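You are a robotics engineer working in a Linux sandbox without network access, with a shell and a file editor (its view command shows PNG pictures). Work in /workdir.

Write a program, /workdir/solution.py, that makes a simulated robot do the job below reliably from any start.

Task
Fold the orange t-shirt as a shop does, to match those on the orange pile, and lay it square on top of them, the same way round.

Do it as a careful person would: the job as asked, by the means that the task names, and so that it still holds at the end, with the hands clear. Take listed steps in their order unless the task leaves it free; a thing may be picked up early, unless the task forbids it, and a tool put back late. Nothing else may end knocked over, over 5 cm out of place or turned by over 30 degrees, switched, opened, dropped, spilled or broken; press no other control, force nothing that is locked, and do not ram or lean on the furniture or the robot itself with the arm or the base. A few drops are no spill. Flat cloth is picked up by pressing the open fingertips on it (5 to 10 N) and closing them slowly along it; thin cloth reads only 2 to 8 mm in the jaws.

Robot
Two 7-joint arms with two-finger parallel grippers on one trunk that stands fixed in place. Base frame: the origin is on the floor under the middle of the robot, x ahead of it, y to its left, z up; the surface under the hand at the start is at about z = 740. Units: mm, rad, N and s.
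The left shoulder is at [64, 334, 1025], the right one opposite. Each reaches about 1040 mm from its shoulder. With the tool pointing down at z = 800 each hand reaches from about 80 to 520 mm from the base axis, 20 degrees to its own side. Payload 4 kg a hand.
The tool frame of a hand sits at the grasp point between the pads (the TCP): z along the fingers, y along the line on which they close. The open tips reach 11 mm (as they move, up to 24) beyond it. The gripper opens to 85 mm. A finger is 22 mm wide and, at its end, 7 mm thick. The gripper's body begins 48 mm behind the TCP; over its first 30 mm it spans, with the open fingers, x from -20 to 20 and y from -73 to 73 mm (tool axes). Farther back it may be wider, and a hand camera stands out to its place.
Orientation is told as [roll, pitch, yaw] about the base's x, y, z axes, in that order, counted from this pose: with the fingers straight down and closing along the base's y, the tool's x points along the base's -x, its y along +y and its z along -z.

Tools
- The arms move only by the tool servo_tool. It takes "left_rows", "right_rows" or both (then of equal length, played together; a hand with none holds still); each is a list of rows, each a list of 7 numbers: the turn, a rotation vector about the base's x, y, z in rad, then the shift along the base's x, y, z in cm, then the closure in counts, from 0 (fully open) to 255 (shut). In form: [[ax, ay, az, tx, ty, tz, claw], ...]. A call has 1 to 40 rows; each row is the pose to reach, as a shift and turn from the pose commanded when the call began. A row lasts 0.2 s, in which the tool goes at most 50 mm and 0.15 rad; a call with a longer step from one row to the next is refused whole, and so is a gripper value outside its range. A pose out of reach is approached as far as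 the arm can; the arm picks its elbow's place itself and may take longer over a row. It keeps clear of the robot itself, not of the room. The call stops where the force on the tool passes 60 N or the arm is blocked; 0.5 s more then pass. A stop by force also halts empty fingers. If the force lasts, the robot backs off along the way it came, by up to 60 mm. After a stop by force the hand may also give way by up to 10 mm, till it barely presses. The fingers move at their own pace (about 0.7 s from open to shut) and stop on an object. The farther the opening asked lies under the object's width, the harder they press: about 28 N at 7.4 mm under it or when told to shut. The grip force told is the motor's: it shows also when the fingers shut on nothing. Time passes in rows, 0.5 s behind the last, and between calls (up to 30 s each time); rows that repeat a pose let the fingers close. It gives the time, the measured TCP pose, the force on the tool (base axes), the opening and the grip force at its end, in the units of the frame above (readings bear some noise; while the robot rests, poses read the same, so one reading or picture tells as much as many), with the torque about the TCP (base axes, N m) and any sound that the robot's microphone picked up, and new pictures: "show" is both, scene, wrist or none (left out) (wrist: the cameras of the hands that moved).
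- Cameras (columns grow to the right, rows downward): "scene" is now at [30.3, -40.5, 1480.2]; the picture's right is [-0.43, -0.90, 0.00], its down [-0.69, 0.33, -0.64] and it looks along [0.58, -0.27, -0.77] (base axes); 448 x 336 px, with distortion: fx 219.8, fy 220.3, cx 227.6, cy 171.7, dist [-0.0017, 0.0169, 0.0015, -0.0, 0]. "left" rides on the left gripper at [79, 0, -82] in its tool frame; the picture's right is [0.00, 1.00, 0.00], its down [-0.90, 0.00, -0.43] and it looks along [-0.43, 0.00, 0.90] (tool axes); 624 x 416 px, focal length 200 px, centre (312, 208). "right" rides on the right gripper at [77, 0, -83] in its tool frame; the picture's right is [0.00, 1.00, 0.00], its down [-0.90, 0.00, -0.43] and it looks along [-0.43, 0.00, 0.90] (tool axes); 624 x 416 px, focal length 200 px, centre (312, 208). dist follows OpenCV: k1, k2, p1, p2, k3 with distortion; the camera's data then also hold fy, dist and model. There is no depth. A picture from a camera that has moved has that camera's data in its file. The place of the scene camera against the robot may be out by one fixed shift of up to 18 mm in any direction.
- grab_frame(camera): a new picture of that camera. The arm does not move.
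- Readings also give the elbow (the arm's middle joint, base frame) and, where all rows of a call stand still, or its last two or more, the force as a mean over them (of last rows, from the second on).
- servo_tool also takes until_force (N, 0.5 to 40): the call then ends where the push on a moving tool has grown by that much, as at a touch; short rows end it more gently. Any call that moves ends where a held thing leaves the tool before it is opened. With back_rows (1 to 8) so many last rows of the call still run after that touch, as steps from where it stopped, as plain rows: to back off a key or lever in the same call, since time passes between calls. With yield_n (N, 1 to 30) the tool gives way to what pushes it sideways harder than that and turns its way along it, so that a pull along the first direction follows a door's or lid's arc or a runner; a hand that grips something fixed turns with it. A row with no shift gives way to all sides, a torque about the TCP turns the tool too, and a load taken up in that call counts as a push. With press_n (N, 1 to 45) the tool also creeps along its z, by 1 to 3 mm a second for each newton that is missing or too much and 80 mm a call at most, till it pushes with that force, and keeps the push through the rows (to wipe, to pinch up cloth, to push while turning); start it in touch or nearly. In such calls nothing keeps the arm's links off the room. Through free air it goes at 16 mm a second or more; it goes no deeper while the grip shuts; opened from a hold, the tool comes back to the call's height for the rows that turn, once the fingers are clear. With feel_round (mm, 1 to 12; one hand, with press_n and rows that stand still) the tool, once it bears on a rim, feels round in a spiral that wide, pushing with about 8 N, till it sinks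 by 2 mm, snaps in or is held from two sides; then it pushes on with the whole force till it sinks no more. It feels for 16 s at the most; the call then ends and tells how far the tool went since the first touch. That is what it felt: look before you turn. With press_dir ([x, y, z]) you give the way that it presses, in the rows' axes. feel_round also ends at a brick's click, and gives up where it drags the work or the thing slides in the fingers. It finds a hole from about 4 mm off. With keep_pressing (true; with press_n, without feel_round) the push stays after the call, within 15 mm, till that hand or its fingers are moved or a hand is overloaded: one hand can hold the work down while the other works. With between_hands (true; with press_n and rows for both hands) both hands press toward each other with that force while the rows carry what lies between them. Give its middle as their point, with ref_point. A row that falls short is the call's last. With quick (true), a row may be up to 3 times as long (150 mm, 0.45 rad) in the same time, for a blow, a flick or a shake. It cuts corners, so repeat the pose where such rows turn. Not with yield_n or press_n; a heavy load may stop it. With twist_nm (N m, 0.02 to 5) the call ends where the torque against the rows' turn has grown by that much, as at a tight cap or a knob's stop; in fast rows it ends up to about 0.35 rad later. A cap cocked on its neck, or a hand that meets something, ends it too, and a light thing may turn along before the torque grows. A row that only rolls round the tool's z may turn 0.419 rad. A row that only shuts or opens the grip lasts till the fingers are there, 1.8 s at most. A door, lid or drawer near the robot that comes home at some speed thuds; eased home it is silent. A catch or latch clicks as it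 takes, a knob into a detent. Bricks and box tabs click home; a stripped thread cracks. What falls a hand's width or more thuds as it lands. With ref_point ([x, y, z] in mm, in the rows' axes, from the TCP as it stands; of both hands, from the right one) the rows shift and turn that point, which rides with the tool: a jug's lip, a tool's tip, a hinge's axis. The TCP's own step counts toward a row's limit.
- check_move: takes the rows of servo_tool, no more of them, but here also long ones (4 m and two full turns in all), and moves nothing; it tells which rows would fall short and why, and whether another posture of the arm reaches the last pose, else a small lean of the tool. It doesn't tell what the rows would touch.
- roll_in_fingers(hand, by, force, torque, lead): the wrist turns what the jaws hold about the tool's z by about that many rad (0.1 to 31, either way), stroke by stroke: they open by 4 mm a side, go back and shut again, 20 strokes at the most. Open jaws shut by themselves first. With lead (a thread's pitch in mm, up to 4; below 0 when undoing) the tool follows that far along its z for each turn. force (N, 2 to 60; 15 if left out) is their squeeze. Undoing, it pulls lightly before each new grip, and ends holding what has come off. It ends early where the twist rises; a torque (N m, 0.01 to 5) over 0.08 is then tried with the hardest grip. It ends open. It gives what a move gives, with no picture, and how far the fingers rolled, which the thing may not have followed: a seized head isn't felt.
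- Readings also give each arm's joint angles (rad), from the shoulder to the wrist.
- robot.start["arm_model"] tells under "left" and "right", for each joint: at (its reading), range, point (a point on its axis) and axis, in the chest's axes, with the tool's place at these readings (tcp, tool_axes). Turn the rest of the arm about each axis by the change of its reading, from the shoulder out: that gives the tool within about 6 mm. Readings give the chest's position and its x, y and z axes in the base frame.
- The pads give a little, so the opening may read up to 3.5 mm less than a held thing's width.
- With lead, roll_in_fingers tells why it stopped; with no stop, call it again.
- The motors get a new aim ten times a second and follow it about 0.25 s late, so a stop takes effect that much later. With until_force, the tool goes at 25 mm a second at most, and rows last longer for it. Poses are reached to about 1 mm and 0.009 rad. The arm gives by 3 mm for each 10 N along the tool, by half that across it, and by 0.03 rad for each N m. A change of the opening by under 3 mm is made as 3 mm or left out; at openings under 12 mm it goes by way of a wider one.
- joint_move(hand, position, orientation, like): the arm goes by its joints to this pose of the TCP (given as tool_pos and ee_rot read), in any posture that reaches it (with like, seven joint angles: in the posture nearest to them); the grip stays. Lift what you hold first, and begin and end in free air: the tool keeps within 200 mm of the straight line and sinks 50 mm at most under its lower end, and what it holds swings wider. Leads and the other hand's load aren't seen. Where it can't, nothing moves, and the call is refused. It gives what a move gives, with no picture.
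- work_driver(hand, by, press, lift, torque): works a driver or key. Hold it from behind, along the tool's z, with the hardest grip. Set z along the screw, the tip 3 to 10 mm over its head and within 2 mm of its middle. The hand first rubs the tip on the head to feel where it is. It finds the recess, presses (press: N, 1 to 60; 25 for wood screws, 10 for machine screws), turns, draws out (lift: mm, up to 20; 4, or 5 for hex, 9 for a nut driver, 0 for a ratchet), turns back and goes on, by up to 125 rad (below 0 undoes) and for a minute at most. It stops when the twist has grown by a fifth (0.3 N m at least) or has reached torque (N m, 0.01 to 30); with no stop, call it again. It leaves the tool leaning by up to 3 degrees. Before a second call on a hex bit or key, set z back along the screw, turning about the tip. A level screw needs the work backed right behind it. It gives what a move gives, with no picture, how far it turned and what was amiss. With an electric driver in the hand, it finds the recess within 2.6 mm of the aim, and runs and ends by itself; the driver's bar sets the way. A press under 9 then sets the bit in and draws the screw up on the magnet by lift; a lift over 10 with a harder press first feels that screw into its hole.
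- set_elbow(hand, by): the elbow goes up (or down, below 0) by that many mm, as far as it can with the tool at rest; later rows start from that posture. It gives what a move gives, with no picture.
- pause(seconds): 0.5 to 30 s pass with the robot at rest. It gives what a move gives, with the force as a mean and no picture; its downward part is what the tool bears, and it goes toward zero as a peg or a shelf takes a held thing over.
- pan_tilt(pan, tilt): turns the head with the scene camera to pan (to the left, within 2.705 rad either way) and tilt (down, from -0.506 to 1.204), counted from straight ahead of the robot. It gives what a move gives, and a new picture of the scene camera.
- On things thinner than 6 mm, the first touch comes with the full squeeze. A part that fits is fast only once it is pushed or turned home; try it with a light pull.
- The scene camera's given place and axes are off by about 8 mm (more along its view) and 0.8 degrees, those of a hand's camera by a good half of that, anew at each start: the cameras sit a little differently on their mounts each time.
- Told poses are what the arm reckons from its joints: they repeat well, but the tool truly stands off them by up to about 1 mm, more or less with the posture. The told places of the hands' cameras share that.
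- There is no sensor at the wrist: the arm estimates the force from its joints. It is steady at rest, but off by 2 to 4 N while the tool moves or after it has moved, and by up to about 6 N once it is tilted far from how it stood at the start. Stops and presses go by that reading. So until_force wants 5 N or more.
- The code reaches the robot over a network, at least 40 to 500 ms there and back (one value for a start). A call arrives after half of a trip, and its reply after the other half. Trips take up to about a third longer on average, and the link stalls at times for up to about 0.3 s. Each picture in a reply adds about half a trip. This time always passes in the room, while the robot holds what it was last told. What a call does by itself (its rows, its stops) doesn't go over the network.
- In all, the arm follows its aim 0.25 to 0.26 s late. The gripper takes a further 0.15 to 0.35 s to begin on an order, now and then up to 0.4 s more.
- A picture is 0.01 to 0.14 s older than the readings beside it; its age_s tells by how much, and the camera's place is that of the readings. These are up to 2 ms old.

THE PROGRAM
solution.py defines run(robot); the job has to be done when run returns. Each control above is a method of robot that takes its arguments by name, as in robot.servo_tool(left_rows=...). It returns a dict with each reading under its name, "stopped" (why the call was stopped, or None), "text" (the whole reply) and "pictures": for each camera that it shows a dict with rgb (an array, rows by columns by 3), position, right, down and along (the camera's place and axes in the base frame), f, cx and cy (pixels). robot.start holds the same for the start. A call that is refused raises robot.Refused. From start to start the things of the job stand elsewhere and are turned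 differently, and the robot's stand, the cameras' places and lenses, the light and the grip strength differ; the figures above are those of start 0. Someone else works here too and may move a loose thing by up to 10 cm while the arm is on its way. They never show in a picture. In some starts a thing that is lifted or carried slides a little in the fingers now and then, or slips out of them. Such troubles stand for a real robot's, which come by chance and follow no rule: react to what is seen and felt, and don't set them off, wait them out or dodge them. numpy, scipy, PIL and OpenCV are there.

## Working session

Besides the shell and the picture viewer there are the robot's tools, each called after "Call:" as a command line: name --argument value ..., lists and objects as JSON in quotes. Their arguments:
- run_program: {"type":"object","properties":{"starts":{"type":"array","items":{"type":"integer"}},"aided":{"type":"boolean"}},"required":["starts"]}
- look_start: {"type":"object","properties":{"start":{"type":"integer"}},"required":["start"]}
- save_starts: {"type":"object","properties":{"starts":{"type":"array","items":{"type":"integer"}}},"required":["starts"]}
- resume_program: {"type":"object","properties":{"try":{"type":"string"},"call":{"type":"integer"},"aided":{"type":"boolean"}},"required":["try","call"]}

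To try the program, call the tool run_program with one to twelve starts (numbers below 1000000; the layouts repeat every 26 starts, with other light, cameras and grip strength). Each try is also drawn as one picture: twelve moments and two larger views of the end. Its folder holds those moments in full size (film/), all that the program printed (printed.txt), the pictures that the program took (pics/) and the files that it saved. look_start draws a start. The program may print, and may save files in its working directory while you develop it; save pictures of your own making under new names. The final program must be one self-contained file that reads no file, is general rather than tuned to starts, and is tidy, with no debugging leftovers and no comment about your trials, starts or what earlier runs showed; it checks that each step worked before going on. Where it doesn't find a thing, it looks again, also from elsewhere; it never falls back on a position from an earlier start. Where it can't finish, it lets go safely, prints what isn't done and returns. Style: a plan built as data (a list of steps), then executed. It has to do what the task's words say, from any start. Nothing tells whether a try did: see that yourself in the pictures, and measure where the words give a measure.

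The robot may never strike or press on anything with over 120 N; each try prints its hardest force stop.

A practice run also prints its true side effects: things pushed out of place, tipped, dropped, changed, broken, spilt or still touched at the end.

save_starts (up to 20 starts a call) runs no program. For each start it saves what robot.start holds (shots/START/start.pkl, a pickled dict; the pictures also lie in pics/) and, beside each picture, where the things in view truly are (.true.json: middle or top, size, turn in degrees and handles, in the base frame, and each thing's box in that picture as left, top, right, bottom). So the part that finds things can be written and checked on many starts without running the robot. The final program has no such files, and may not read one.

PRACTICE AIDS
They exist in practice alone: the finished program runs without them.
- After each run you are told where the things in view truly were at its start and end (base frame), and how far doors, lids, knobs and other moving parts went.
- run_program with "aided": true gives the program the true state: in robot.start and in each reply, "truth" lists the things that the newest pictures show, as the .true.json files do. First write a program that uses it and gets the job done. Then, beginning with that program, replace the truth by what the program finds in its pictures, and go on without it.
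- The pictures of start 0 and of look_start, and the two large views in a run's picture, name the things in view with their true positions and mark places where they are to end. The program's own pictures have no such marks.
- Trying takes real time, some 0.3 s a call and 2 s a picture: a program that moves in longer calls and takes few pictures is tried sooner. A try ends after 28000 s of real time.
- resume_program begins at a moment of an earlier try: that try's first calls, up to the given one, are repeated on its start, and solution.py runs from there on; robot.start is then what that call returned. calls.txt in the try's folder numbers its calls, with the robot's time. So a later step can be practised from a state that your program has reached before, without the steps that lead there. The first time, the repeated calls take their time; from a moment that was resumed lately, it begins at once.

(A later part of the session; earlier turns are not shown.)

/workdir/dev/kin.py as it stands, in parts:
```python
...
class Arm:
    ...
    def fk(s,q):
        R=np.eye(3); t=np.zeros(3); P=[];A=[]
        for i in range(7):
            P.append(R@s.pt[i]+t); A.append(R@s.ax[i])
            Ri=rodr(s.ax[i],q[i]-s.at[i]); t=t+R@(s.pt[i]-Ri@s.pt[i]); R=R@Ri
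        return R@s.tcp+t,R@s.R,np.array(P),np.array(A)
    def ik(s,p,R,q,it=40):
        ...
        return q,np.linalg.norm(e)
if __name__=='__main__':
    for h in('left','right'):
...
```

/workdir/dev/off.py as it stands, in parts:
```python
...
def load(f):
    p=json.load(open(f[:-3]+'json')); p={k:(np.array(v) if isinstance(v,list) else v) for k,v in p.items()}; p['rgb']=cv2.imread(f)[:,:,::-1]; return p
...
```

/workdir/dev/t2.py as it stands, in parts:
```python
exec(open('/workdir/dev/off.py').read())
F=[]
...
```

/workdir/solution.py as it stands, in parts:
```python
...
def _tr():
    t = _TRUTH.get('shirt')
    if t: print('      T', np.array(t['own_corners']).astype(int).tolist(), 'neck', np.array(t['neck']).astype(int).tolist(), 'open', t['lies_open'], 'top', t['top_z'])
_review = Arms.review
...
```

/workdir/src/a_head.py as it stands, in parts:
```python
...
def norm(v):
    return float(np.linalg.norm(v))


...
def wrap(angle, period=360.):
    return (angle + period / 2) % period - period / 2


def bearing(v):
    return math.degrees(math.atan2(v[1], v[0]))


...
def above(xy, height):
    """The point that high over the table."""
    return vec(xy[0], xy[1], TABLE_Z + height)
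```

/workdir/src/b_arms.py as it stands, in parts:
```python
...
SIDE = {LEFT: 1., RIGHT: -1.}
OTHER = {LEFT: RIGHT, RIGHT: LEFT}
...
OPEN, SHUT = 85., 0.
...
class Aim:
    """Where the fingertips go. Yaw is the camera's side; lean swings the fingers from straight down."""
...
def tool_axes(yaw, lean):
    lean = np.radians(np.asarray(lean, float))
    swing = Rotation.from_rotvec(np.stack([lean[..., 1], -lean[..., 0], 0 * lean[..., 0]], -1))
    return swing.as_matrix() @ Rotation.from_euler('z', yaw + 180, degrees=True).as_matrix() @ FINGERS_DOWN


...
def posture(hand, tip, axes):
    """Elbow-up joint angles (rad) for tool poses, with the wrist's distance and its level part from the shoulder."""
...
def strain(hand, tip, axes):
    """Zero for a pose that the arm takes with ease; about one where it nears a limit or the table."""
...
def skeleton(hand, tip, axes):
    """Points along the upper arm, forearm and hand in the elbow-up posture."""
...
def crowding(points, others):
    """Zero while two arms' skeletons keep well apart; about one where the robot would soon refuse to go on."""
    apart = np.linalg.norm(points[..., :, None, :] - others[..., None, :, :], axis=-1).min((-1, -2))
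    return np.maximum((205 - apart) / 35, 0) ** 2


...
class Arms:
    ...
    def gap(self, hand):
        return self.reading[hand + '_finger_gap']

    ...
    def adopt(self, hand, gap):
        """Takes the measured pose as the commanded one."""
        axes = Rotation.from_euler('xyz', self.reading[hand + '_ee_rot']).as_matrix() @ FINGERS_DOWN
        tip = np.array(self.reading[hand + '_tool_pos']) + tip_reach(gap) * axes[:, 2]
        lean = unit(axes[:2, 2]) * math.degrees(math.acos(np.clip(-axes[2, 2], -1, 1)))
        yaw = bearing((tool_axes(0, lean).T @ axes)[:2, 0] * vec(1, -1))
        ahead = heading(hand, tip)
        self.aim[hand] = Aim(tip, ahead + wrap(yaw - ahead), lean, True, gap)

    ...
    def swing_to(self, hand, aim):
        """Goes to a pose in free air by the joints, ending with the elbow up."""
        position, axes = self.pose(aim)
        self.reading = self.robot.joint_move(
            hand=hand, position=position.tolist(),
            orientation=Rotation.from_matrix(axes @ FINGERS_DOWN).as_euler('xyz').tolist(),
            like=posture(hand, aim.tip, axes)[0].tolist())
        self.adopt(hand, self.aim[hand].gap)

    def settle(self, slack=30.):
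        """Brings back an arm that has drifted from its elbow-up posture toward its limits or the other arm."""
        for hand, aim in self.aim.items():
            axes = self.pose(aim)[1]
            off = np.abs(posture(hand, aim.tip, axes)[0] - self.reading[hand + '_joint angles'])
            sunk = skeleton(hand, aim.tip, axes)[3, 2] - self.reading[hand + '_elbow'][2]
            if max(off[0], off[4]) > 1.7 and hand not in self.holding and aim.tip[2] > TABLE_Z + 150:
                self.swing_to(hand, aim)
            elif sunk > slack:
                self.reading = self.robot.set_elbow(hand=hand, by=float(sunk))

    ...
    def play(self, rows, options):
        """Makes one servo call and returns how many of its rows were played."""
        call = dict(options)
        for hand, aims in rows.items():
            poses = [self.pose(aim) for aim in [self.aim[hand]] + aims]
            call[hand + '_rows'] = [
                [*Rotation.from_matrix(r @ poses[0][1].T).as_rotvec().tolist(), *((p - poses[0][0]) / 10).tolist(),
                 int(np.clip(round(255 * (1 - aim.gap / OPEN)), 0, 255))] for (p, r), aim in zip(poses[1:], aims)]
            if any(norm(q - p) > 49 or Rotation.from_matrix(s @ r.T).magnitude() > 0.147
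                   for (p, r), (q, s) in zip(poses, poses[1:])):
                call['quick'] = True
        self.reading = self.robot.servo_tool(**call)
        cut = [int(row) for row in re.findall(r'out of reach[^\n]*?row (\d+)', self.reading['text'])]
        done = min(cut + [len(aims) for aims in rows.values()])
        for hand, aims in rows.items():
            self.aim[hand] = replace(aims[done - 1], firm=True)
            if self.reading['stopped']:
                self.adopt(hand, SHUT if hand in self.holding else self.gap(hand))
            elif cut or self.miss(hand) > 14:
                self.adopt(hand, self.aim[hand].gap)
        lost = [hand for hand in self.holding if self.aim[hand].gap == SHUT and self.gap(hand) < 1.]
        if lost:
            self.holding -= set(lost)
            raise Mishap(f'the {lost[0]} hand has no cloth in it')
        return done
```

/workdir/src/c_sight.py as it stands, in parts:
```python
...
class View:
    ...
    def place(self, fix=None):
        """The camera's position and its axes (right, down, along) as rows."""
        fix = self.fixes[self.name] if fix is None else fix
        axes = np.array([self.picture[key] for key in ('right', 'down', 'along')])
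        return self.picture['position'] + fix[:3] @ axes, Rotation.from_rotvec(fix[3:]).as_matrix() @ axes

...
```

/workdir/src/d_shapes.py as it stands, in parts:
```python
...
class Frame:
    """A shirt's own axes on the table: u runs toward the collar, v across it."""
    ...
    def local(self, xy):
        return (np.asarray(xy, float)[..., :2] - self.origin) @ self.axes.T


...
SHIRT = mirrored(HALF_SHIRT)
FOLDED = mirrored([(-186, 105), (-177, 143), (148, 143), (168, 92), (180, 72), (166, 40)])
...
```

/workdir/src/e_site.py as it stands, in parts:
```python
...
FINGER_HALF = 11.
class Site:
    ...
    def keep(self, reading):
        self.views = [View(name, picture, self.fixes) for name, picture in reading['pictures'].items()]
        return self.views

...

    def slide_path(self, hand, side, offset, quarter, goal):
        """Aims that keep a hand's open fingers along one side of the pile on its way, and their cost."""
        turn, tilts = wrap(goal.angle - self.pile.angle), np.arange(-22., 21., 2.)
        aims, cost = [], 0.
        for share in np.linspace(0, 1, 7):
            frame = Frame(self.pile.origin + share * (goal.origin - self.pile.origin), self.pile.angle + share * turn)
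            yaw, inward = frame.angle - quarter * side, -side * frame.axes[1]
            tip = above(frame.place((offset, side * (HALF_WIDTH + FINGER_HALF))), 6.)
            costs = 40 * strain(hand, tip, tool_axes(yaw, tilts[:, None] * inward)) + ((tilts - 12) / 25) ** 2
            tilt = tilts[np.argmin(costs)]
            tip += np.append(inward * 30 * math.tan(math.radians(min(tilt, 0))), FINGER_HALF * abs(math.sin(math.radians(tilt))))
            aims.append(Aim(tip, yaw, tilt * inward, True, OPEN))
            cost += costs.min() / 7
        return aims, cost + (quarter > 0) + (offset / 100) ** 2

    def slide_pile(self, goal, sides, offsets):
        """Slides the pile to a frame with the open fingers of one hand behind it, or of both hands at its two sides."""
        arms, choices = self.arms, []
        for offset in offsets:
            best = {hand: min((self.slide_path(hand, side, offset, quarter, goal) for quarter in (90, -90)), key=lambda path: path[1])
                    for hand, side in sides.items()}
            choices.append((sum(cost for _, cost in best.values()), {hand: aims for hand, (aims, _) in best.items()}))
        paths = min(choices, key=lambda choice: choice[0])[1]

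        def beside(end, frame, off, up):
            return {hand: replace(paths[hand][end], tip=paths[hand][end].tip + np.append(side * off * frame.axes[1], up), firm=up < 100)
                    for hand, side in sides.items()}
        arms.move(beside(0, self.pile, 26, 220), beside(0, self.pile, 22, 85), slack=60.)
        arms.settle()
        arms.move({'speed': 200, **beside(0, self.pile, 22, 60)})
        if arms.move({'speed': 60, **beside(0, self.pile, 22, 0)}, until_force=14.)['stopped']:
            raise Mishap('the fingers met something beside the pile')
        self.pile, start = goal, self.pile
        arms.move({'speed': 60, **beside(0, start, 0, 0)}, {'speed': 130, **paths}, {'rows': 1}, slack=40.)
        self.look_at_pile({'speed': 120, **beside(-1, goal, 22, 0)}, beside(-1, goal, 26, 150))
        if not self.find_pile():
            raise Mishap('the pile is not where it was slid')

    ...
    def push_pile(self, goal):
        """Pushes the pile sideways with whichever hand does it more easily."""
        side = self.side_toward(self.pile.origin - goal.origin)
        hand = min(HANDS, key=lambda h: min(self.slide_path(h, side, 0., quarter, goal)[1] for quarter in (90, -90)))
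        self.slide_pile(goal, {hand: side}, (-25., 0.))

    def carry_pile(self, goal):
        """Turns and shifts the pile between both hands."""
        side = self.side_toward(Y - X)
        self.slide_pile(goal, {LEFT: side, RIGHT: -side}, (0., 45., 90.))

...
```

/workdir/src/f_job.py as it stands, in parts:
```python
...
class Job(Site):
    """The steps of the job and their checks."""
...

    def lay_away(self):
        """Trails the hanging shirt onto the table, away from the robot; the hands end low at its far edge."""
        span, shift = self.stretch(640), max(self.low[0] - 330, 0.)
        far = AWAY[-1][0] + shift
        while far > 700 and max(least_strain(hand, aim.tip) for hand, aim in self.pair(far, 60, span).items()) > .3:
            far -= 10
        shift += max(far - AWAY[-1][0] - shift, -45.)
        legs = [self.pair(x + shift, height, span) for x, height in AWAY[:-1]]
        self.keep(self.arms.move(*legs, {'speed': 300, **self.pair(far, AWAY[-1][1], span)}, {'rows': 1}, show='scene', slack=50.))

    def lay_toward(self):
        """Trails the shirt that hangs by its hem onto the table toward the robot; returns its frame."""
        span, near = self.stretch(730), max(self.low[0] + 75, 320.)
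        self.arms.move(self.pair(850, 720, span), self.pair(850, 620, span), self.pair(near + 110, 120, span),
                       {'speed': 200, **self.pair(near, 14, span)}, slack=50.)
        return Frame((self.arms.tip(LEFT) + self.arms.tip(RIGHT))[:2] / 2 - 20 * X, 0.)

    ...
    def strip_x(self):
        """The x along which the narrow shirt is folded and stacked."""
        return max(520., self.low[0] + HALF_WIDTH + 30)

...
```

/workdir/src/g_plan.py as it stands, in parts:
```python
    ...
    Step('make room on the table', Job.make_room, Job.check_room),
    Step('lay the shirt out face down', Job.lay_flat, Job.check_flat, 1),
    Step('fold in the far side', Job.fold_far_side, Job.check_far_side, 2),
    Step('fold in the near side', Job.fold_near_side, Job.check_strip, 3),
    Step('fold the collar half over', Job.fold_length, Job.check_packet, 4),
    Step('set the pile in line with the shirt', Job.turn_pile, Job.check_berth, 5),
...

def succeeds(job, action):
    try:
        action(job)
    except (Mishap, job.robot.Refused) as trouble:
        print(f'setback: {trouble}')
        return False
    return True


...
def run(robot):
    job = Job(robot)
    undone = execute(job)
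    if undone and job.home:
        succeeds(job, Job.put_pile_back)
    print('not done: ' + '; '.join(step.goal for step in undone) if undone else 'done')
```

```bash
cd /workdir; cat > dev/mk.sh <<'E'
#!/bin/bash
# mk.sh [extra files]: builds solution.py
cd /workdir; cat src/a_head.py src/b_arms.py src/c_moves.py src/c_sight.py src/d_shapes.py src/e_site.py src/f_job.py src/g_plan.py "$@" > ${OUT:-solution.py}
E
cat > dev/mock.py <<'E'
"""Kinematic mock with a scripted shirt: catches code errors and reach trouble."""
import sys,pickle,json,glob,time,numpy as np,importlib.util,cv2,os
from scipy.spatial.transform import Rotation as Rot
from scipy.spatial.distance import cdist
sys.path.insert(0,'/workdir/dev')
from kin import Arm
RD=np.diag([-1.,1,-1])
PILES=[(466,-762),(466,-662),(516,-763),(616,-613),(417,88),(516,-663),(566,-63),(466,-462),(416,-112),(466,-462),(466,-662),(466,-62),(566,-712),(516,-513),(416,-762),(516,-813),(466,-462),(516,-13),(416,-762),(466,-362),(416,-912),(516,-412),(416,-812),(466,-712),(416,-712),(566,-763)]
rng=np.random.default_rng(0); TEX=cv2.GaussianBlur(rng.normal(size=(420,820)).astype('f4'),(0,0),3); TEX=1+.08*TEX/TEX.std()
class Refused(Exception): pass
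def stack():
    f=sys._getframe(); N=[];job=None
    while f:
        N.append(f.f_code.co_name)
        if type(f.f_locals.get('self')).__name__=='Job': job=f.f_locals['self']
        f=f.f_back
    return N,job
class Mock:
    Refused=Refused
    def __init__(s,n,m,script):
        s.m=m; s.n=n; s.start=pickle.load(open(f'/workdir/shots/{n}/start.pkl','rb')); s.script=list(script)
        T=[t for f in glob.glob(f'/workdir/shots/{n}/pics/*.true.json') for t in json.load(open(f))['things'] if 'neck' in t][0]
        s.arm={h:Arm(h) for h in('left','right')}; s.q={h:np.array(s.start[h+'_joint angles']) for h in s.arm}; s.t=0; s.gap={h:85. for h in s.arm}
        p=np.array(PILES[n%26],float); s.lo=p-(236,338); s.pile=m.Frame(p,0.); s.head=s.start['head pan, tilt']; s.stacked=False
        H,N=np.array(T['own_corners'][0][:2]),np.array(T['neck'][:2]); s.fr=m.Frame(H,m.bearing(N-H)); s.poly=np.array([(0,0),(45,-25),(70,-110),(170,-120),(230,-50),(285,-35),(285,35),(230,50),(170,115),(70,100),(45,25)],float); s.h=40; s.ink=None
        s.start=s.reply(m.CAMERAS); s.issues={}
    def note(s,kind,val,info=''):
        N,_=stack(); where='/'.join([x for x in N if x not in('stack','note','servo_tool','play','move','succeeds','execute','run','<module>','one','_play','joint_move','wrapped')][::-1])
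        k=(where,kind)
        if k not in s.issues or val>s.issues[k][0]: s.issues[k]=(val,info)
    def tip(s,h):
        p,R,_,_=s.arm[h].fk(s.q[h]); return p+24*R[:,2]
    def update(s):
        m=s.m; N,job=stack(); S=m.SHIRT.polygon; clip=lambda lo,hi: np.column_stack([S[:,0],np.clip(S[:,1],lo,hi)])
        strip=np.array([(0,143),(628,143),(650,90),(668,75),(649,40),(649,-40),(668,-75),(650,-90),(628,-143),(0,-143)],float)
        if 'hang' in N:
            h=list(job.arms.holding)[0]; s.fr=m.Frame(s.tip(h)[:2],-90*m.SIDE[h]); s.poly=np.array([(0,30),(200,80),(500,70),(560,0),(500,-70),(200,-80),(0,-30)],float); s.h=10
        elif 'lay_away' in N:
            k=s.script.pop(0) if s.script else 'down'; L=s.tip('left')[:2]; s.h=3; s.ink=None
            if k=='tri': s.fr=m.Frame(L,-90); s.poly=np.array([(0,0),(760,0),(300,-430),(220,-430)],float)
            elif k=='left': s.fr=m.Frame(s.tip('right')[:2]+(-180,-20),90); s.poly=clip(-200,999); s.ink=462
            else: s.fr=m.Frame(L+(-180,20),-90); s.poly=clip(-999,215); s.ink=462 if k=='up' else None
        elif 'lay_flat' in N and 'look' in N and s.toward:
            s.fr=m.Frame(s.toward_at,0); s.poly=S*(min(1,(900-s.toward_at[0])/668),1); s.ink=462*min(1,(900-s.toward_at[0])/668); s.toward=False
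        elif 'fold_far_side' in N: s.poly=clip(-999,143)
        elif 'fold_near_side' in N:
            if 'look' in N: s.poly=strip; s.h=12
            else: s.fr=m.Frame(np.array([job.strip_x(),s.fr.origin[1]]),-90)
        elif 'fold_length' in N:
            if 'look' in N: s.fr=job.packet; s.poly=m.FOLDED.polygon; s.ink=-25; s.h=20
            else: s.fr=m.Frame(np.array([s.fr.origin[0],s.tip('left')[1]+571]),-90)
        elif 'slide_pile' in N: s.pile=job.pile
        elif 'stack' in N[1:] and 'look' in N and 'slide_pile' not in N and N.count('stack')>1: s.stacked=True
    toward=False
    def render(s,c):
        m=s.m
        if c=='scene':
            R=Rot.from_euler('ZY',s.head).as_matrix(); pos=np.array([0,0,1500.])+R@(45,0,5); ax=np.array([-R[:,1],-R[:,2],R[:,0]]); W,H,f=448,336,220.
        else:
            p,R,_,_=s.arm[c].fk(s.q[c]); pos=p+R@(79,0,-82); ax=np.array([R@(0,1,0),R@(-.9026,0,-.4305),R@(-.4305,0,.9026)]); W,H,f=624,416,200.
        u,v=np.meshgrid(np.arange(W)-W/2,np.arange(H)-H/2); d=np.stack([u/f,v/f,1+0*u],-1).astype('f4')@ax.astype('f4'); dz=np.minimum(d[...,2],-1e-3)
        def hit(h): return pos[:2]+d[...,:2]*((740+h-pos[2])/dz)[...,None]
        P=hit(0)-s.lo; on=(P>0).all(-1)&(P<(800,1600)).all(-1)
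        im=np.where(on[...,None],cv2.remap(TEX,(P[...,1]/2).astype('f4'),(P[...,0]/2).astype('f4'),1)[...,None]*(100,125,105),170.)
        things=[(s.pile,m.FOLDED.polygon,59 if s.stacked else 39,-25)]+([] if s.stacked else [(s.fr,s.poly,s.h,s.ink)])
        for fr,poly,h,ink in things:
            mask=np.zeros((1000,1000),'u1'); cv2.fillPoly(mask,[np.round((poly+(400,1000))/2)[:,::-1].astype('i4')],1)
            for z in np.linspace(0,h,2+int(h/15)):
                uv=fr.local(hit(z)); ins=cv2.remap(mask,((uv[...,1]+1000)/2).astype('f4'),((uv[...,0]+400)/2).astype('f4'),0)>0; im[ins]=(215,105,35)
            if ink is not None: im[(abs(uv[...,0]-ink)<11)&(abs(uv[...,1])<95)]=(170,85,30)
            if len(poly)==len(m.FOLDED.polygon) and ink==-25: im[(abs(uv[...,0]-100)<7)&(abs(uv[...,1])<55)]=(170,85,30)
        return dict(rgb=im.astype('u1'),position=pos,right=ax[0],down=ax[1],along=ax[2],f=f,cx=W/2,cy=H/2)
    def reply(s,cams=(),stopped=None,text=''):
        d=dict(time=s.t,text=text,stopped=stopped)
        for h in s.arm:
            p,R,P,_=s.arm[h].fk(s.q[h]); d[h+'_tool_pos']=p.tolist(); d[h+'_ee_rot']=Rot.from_matrix(R@RD).as_euler('xyz').tolist(); d[h+'_joint angles']=s.q[h].round(3).tolist(); d[h+'_finger_gap']=s.gap[h]; d[h+'_elbow']=P[3].tolist(); d[h+'_force']=[0,0,0]
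        if cams and s.t: s.update()
        d['pictures']={c:s.render(c) for c in cams}
        return d
    def skel(s,h):
        p,R,P,A=s.arm[h].fk(s.q[h]); pts=[P[1],P[3],P[5],p-40*R[:,2]]; return np.vstack([np.linspace(a,b,10) for a,b in zip(pts,pts[1:])])
    def servo_tool(s,quick=False,show=None,until_force=None,**k):
        hands=[h for h in s.arm if k.get(h+'_rows')]; n=len(k[hands[0]+'_rows']); assert 0<n<=40; N,job=stack(); stopped=None; text=''
        P0={h:s.arm[h].fk(s.q[h])[:2] for h in hands}; prev={h:np.zeros(7) for h in hands}; f=3 if quick else 1
        for i in range(n):
            for h in hands:
                r=np.array(k[h+'_rows'][i],float); p0,R0=P0[h]
                assert np.linalg.norm(r[3:6]-prev[h][3:6])<=5*f and (Rot.from_rotvec(r[:3])*Rot.from_rotvec(prev[h][:3]).inv()).magnitude()<=.15*f,(i,r,prev)
                step=np.linalg.norm(r[3:6]-prev[h][3:6])*10; prev[h]=r; q,e=s.arm[h].ik(p0+10*r[3:6],Rot.from_rotvec(r[:3]).as_matrix()@R0,s.q[h],12)
                s.q[h]=q; s.gap[h]=max(4,85*(1-r[6]/255))
                if e>8: s.note('short '+h,round(e),f'{(p0+10*r[3:6]).round()} {q.round(2)}'); text+=f'{h} hand out of reach, approached: row {i+1} (..)\n'
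            s.t+=max(.2,step/25) if until_force else .2
            dm=cdist(s.skel('left'),s.skel('right')).min()
            if dm<165: s.note('near',round(165-dm),f"{s.tip('left').round()} {s.tip('right').round()}")
            if text: break
            if until_force and 'stretch' in N and np.linalg.norm(s.tip('left')-s.tip('right'))>(760 if s.script and s.script[0]=='tri' else 470 if job.last_kind=='hem' else 575): stopped='force'; break
        if 'lay_toward' in N and 'stretch' not in N: s.toward=True; s.toward_at=(s.tip('left')+s.tip('right'))[:2]/2-(20,0)
        s.t+=.85
        return s.reply({None:(),'scene':('scene',),'both':s.m.CAMERAS,'wrist':hands}[show],stopped,text)
    def joint_move(s,hand,position,orientation,like):
        s.q[hand],e=s.arm[hand].ik(np.array(position),Rot.from_euler('xyz',orientation).as_matrix()@RD,like,100)
        if e>3: s.note('joint_move short',round(e))
        s.t+=7; return s.reply()
    def set_elbow(s,hand,by):
        p,R,_,_=s.arm[hand].fk(s.q[hand]); s.q[hand]=s.arm[hand].ik(p,R,s.m.posture(hand,p+24*R[:,2],R)[0])[0]; s.t+=3; s.elbows+=1; return s.reply()
    elbows=0
    def pan_tilt(s,pan,tilt): s.head=[pan,tilt]; s.t+=1; return s.reply(('scene',))
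    def grab_frame(s,camera): s.t+=.5; return s.reply((camera,))
def one(arg):
    sp=importlib.util.spec_from_file_location('sol',os.environ.get('SOL','/tmp/sol.py')); m=importlib.util.module_from_spec(sp); sys.modules['sol']=m; sp.loader.exec_module(m)
    n,_,sc=arg.partition(':'); k=Mock(int(n),m,(sc or 'tri,up,down').split(',')); m.MOST_MISHAPS=1; t0=time.process_time()
    ch=m.Job.choose_hold; m.Job.last_kind=None; kinds=[]
    def wrapped(j,*a):
        r=ch(j,*a); j.last_kind=r[0] and r[0].kind; kinds.append(r[0] and '%s %.0f'%(r[0].kind,r[0].cost)); return r
    m.Job.choose_hold=wrapped
    print('== layout',n,PILES[int(n)%26]); m.run(k)
    print('   sim %.0f s, cpu %.0f s, elbows %d'%(k.t,time.process_time()-t0,k.elbows),kinds)
    for (w,kind),(v,info) in k.issues.items(): print('   MOCK',w,kind,v,info)
if __name__=='__main__':
    for a in sys.argv[1:]: one(a)
E
OUT=/tmp/sol.py dev/mk.sh; OMP_NUM_THREADS=1 timeout 500 python dev/mock.py 21 2>&1 | tail -30
```

```text
== layout 21 (516, -412)
done
   sim 235 s, cpu 13 s, elbows 3 [None, 'loose -16', 'side -17']
   MOCK fold_length/pinch near 14 [ 399. -181.  817.] [ 639. -181.  814.]
   MOCK turn_pile/carry_pile/slide_pile near 91 [ 367. -264.  735.] [ 670. -264.  736.]
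   MOCK turn_pile/carry_pile/slide_pile/look_at_pile/look near 104 [ 345. -264.  735.] [ 692. -264.  736.]
   MOCK pinch short left 47 [578.  34. 991.] [ 3.05 -1.04  1.62  1.17  1.19  1.67 -1.17]
   MOCK put_pile_back/straighten_pile/carry_pile/slide_pile near 107 [ 360. -256.  772.] [ 707. -254.  771.]
```

```bash
cd /workdir; python - <<'E'
s=open('src/e_site.py').read()
a=s.index('    def slide_path('); b=s.index('        def beside(end')
s=s[:a]+'''    def slide_path(self, hand, side, offset, goal, others=None):
        """The cost and the aims of keeping a hand's open fingers along one side of the pile on its way.

        `others` are the other hand's aims at the same moments."""
        turn, paths = wrap(goal.angle - self.pile.angle), []
        tilts, sways = (grid.ravel() for grid in np.meshgrid(np.arange(-22., 21., 2.), np.arange(-8., 9., 2.)))
        for quarter in (90, -90):
            aims, cost = [], (quarter > 0) - offset / 100
            for k, share in enumerate(np.linspace(0, 1, 7)):
                frame = Frame(self.pile.origin + share * (goal.origin - self.pile.origin), self.pile.angle + share * turn)
                yaw, leans = frame.angle - quarter * side, np.column_stack([sways, -side * tilts]) @ frame.axes
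                tip, axes = above(frame.place((offset, side * (HALF_WIDTH + FINGER_HALF))), 5.), tool_axes(yaw, leans)
                costs = 40 * strain(hand, tip, axes) + ((tilts - 12) / 25) ** 2 + (sways / 12) ** 2
                if others:
                    other = others[k]
                    costs += 10 * crowding(skeleton(hand, tip, axes), skeleton(OTHER[hand], other.tip, tool_axes(other.yaw, other.lean)))
                best = int(np.argmin(costs))
                tilt, sway = np.sin(np.radians([tilts[best], sways[best]]))
                tip += np.append(side * frame.axes[1] * 30 * max(-tilt, 0), FINGER_HALF * abs(tilt) + 46 * abs(sway))
                aims.append(Aim(tip, yaw, leans[best], True, OPEN))
                cost += costs[best] / 4
            paths.append((cost, aims))
        return min(paths, key=lambda path: path[0])

    def slide_pile(self, goal, sides, offsets):
        """Slides the pile to a frame with the open fingers of one hand behind it, or of both hands at its two sides."""
        arms, choices = self.arms, []
        for offset in offsets:
            costs, paths = {}, {}
            for hand in list(sides) * len(sides):
                costs[hand], paths[hand] = self.slide_path(hand, sides[hand], offset, goal, paths.get(OTHER[hand]))
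            choices.append((sum(costs.values()), paths))
        paths = min(choices, key=lambda choice: choice[0])[1]

'''+s[b:]
s=s.replace("hand = min(HANDS, key=lambda h: min(self.slide_path(h, side, 0., quarter, goal)[1] for quarter in (90, -90)))\n        self.slide_pile(goal, {hand: side}, (-25., 0.))",
"hand = min(HANDS, key=lambda h: self.slide_path(h, side, 0., goal)[0])\n        self.slide_pile(goal, {hand: side}, (-25., -5.))")
s=s.replace("(0., 45., 90.))","(30., 60., 90.))")
open('src/e_site.py','w').write(s)
E
OUT=/tmp/sol.py dev/mk.sh; export OMP_NUM_THREADS=1; (timeout 560 python dev/mock.py 21 0 3 4 6 8 15 17 > /tmp/a.txt 2>&1 &  timeout 560 python dev/mock.py 19 20 25 12 24 11 7:tri,left,up,down 3:tri,left,down,up,down > /tmp/b.txt 2>&1; wait); cat /tmp/a.txt /tmp/b.txt | cut -c1-190
```

```text
== layout 21 (516, -412)
done
   sim 217 s, cpu 13 s, elbows 3 [None, 'loose -16', 'side -17']
   MOCK fold_length/pinch near 14 [ 399. -181.  817.] [ 639. -181.  814.]
== layout 0 (466, -762)
setback: the shirt would not lie flat
setback: the shirt would not lie flat
not done: lay the shirt out face down; fold in the far side; fold in the near side; fold the collar half over; set the pile in line with the shirt; draw the shirt onto the pile; put the pile
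   sim 585 s, cpu 39 s, elbows 8 [None, 'loose -16', 'loose -8', 'side -12', 'side -12', 'side -12', 'side -12', 'side -12', 'side -12', 'side -12', 'side -12', 'side -12', 'side -12', 'side
   MOCK lay_flat/look short left 11 [860. 439. 902.] [-3.05 -1.28 -1.72  0.59 -1.5   1.37  0.52]
== layout 3 (616, -613)
setback: the pile is not where it was slid
done
   sim 218 s, cpu 12 s, elbows 2 [None, 'loose -14', 'side -17']
   MOCK turn_pile/carry_pile/slide_pile/look_at_pile/look near 4 [ 385. -173.  739.] [ 746. -169.  742.]
== layout 4 (417, 88)
done
   sim 234 s, cpu 13 s, elbows 7 [None, 'loose -13', 'side -17']
   MOCK lay_flat/look short left 34 [785. 867. 937.] [-0.84  1.28 -1.16  0.69 -1.54 -0.89  3.05]
   MOCK put_pile_back/push_pile/slide_pile near 146 [ 400. -258.  848.] [ 383. -147. 1127.]
   MOCK put_pile_back/push_pile/slide_pile/look_at_pile/look near 75 [410. -88. 760.] [ 383. -147. 1127.]
== layout 6 (566, -63)
done
   sim 210 s, cpu 11 s, elbows 4 [None, 'loose -14', 'side -17']
   MOCK pinch near 82 [633.  18. 816.] [404.  18. 818.]
   MOCK put_pile_back/straighten_pile/carry_pile/slide_pile near 115 [ 340. -149.  820.] [ 701. -152.  827.]
== layout 8 (416, -112)
done
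   sim 219 s, cpu 12 s, elbows 7 [None, 'loose -15', 'side -17']
   MOCK fold_length/pinch near 10 [411. -79. 821.] [639. -76. 814.]
   MOCK pinch near 71 [633.   4. 925.] [405.   3. 931.]
== layout 15 (516, -813)
setback: the shirt would not lie flat
setback: the shirt would not lie flat
not done: lay the shirt out face down; fold in the far side; fold in the near side; fold the collar half over; set the pile in line with the shirt; draw the shirt onto the pile; put the pile
   sim 614 s, cpu 38 s, elbows 5 [None, 'loose -16', 'loose -8', 'side -12', 'side -12', 'side -12', 'side -12', 'side -12', 'side -12', 'side -12', 'side -12', 'side -12', 'side -12', 'side
== layout 17 (516, -13)
done
   sim 215 s, cpu 12 s, elbows 3 [None, 'loose -14', 'side -17']
== layout 19 (466, -362)
setback: the pile is not where it was slid
done
   sim 223 s, cpu 13 s, elbows 5 [None, 'loose -16', 'side -17']
   MOCK fold_length/pinch near 42 [ 399. -131.  817.] [ 639. -131.  814.]
   MOCK fold_length near 7 [ 410. -131.  779.] [ 627. -131.  777.]
   MOCK pinch near 64 [634.   1. 925.] [404.   1. 931.]
== layout 20 (416, -912)
setback: the shirt would not lie flat
setback: the shirt would not lie flat
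not done: lay the shirt out face down; fold in the far side; fold in the near side; fold the collar half over; set the pile in line with the shirt; draw the shirt onto the pile; put the pile
   sim 651 s, cpu 38 s, elbows 8 [None, 'loose -16', 'loose -8', 'side -12', 'side -12', 'side -12', 'side -12', 'side -12', 'side -12', 'side -12', 'side -12', 'side -12', 'side -12', 'side
== layout 25 (566, -763)
setback: the shirt would not lie flat
setback: the shirt would not lie flat
not done: lay the shirt out face down; fold in the far side; fold in the near side; fold the collar half over; set the pile in line with the shirt; draw the shirt onto the pile; put the pile
   sim 591 s, cpu 37 s, elbows 4 [None, 'loose -16', 'loose -2', 'side -12', 'side -12', 'side -12', 'side -12', 'side -12', 'side -12', 'side -12', 'side -12', 'side -12', 'side -12', 'side
== layout 12 (566, -712)
done
   sim 223 s, cpu 11 s, elbows 5 [None, 'loose -16', 'side -17']
== layout 24 (416, -712)
done
   sim 221 s, cpu 11 s, elbows 6 [None, 'loose -15', 'side -17']
== layout 11 (466, -62)
done
   sim 211 s, cpu 13 s, elbows 2 [None, 'loose -15', 'side -17']
   MOCK pinch near 33 [634.  21. 816.] [404.  21. 818.]
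   MOCK  near 21 [633.  30. 788.] [403.  30. 790.]
   MOCK put_pile_back/straighten_pile/carry_pile/slide_pile near 12 [ 360. -149.  823.] [ 718. -146.  826.]
== layout 7 (466, -462)
done
   sim 250 s, cpu 13 s, elbows 6 [None, 'loose -15', 'hem 3', 'side -14']
   MOCK fold_length/pinch near 58 [ 399. -184.  817.] [ 639. -183.  814.]
   MOCK pinch near 65 [634.   3. 925.] [405.   3. 931.]
== layout 3 (616, -613)
done
   sim 284 s, cpu 15 s, elbows 3 [None, 'loose -14', 'hem 4', 'side -6', 'side -12', 'side -17']
   MOCK put_pile_back/straighten_pile/carry_pile/slide_pile near 17 [ 400. -187.  824.] [ 764. -183.  828.]
```

```bash
cd /workdir; ls; ls src dev; wc -l src/*; cat dev/mk.sh
```

```text
dev
pics
runs
shots
solution.py
src
start0
dev:
base.py
chk.py
dbg.py
e1.py
e2.py
e3.py
e4.py
e5.py
e5h.py
kin.py
mk.sh
mock.py
mont.py
mv.py
off.py
prims.py
rect.py
study.py
t1.py
t2.py
top.py

src:
a_head.py
b_arms.py
c_moves.py
c_sight.py
d_shapes.py
e_site.py
f_job.py
g_plan.py
   58 src/a_head.py
  279 src/b_arms.py
   79 src/c_moves.py
  161 src/c_sight.py
  174 src/d_shapes.py
  157 src/e_site.py
  438 src/f_job.py
   57 src/g_plan.py
 1403 total
#!/bin/bash
# mk.sh [extra files]: builds solution.py
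cd /workdir; cat src/a_head.py src/b_arms.py src/c_moves.py src/c_sight.py src/d_shapes.py src/e_site.py src/f_job.py src/g_plan.py "$@" > ${OUT:-solution.py}
```

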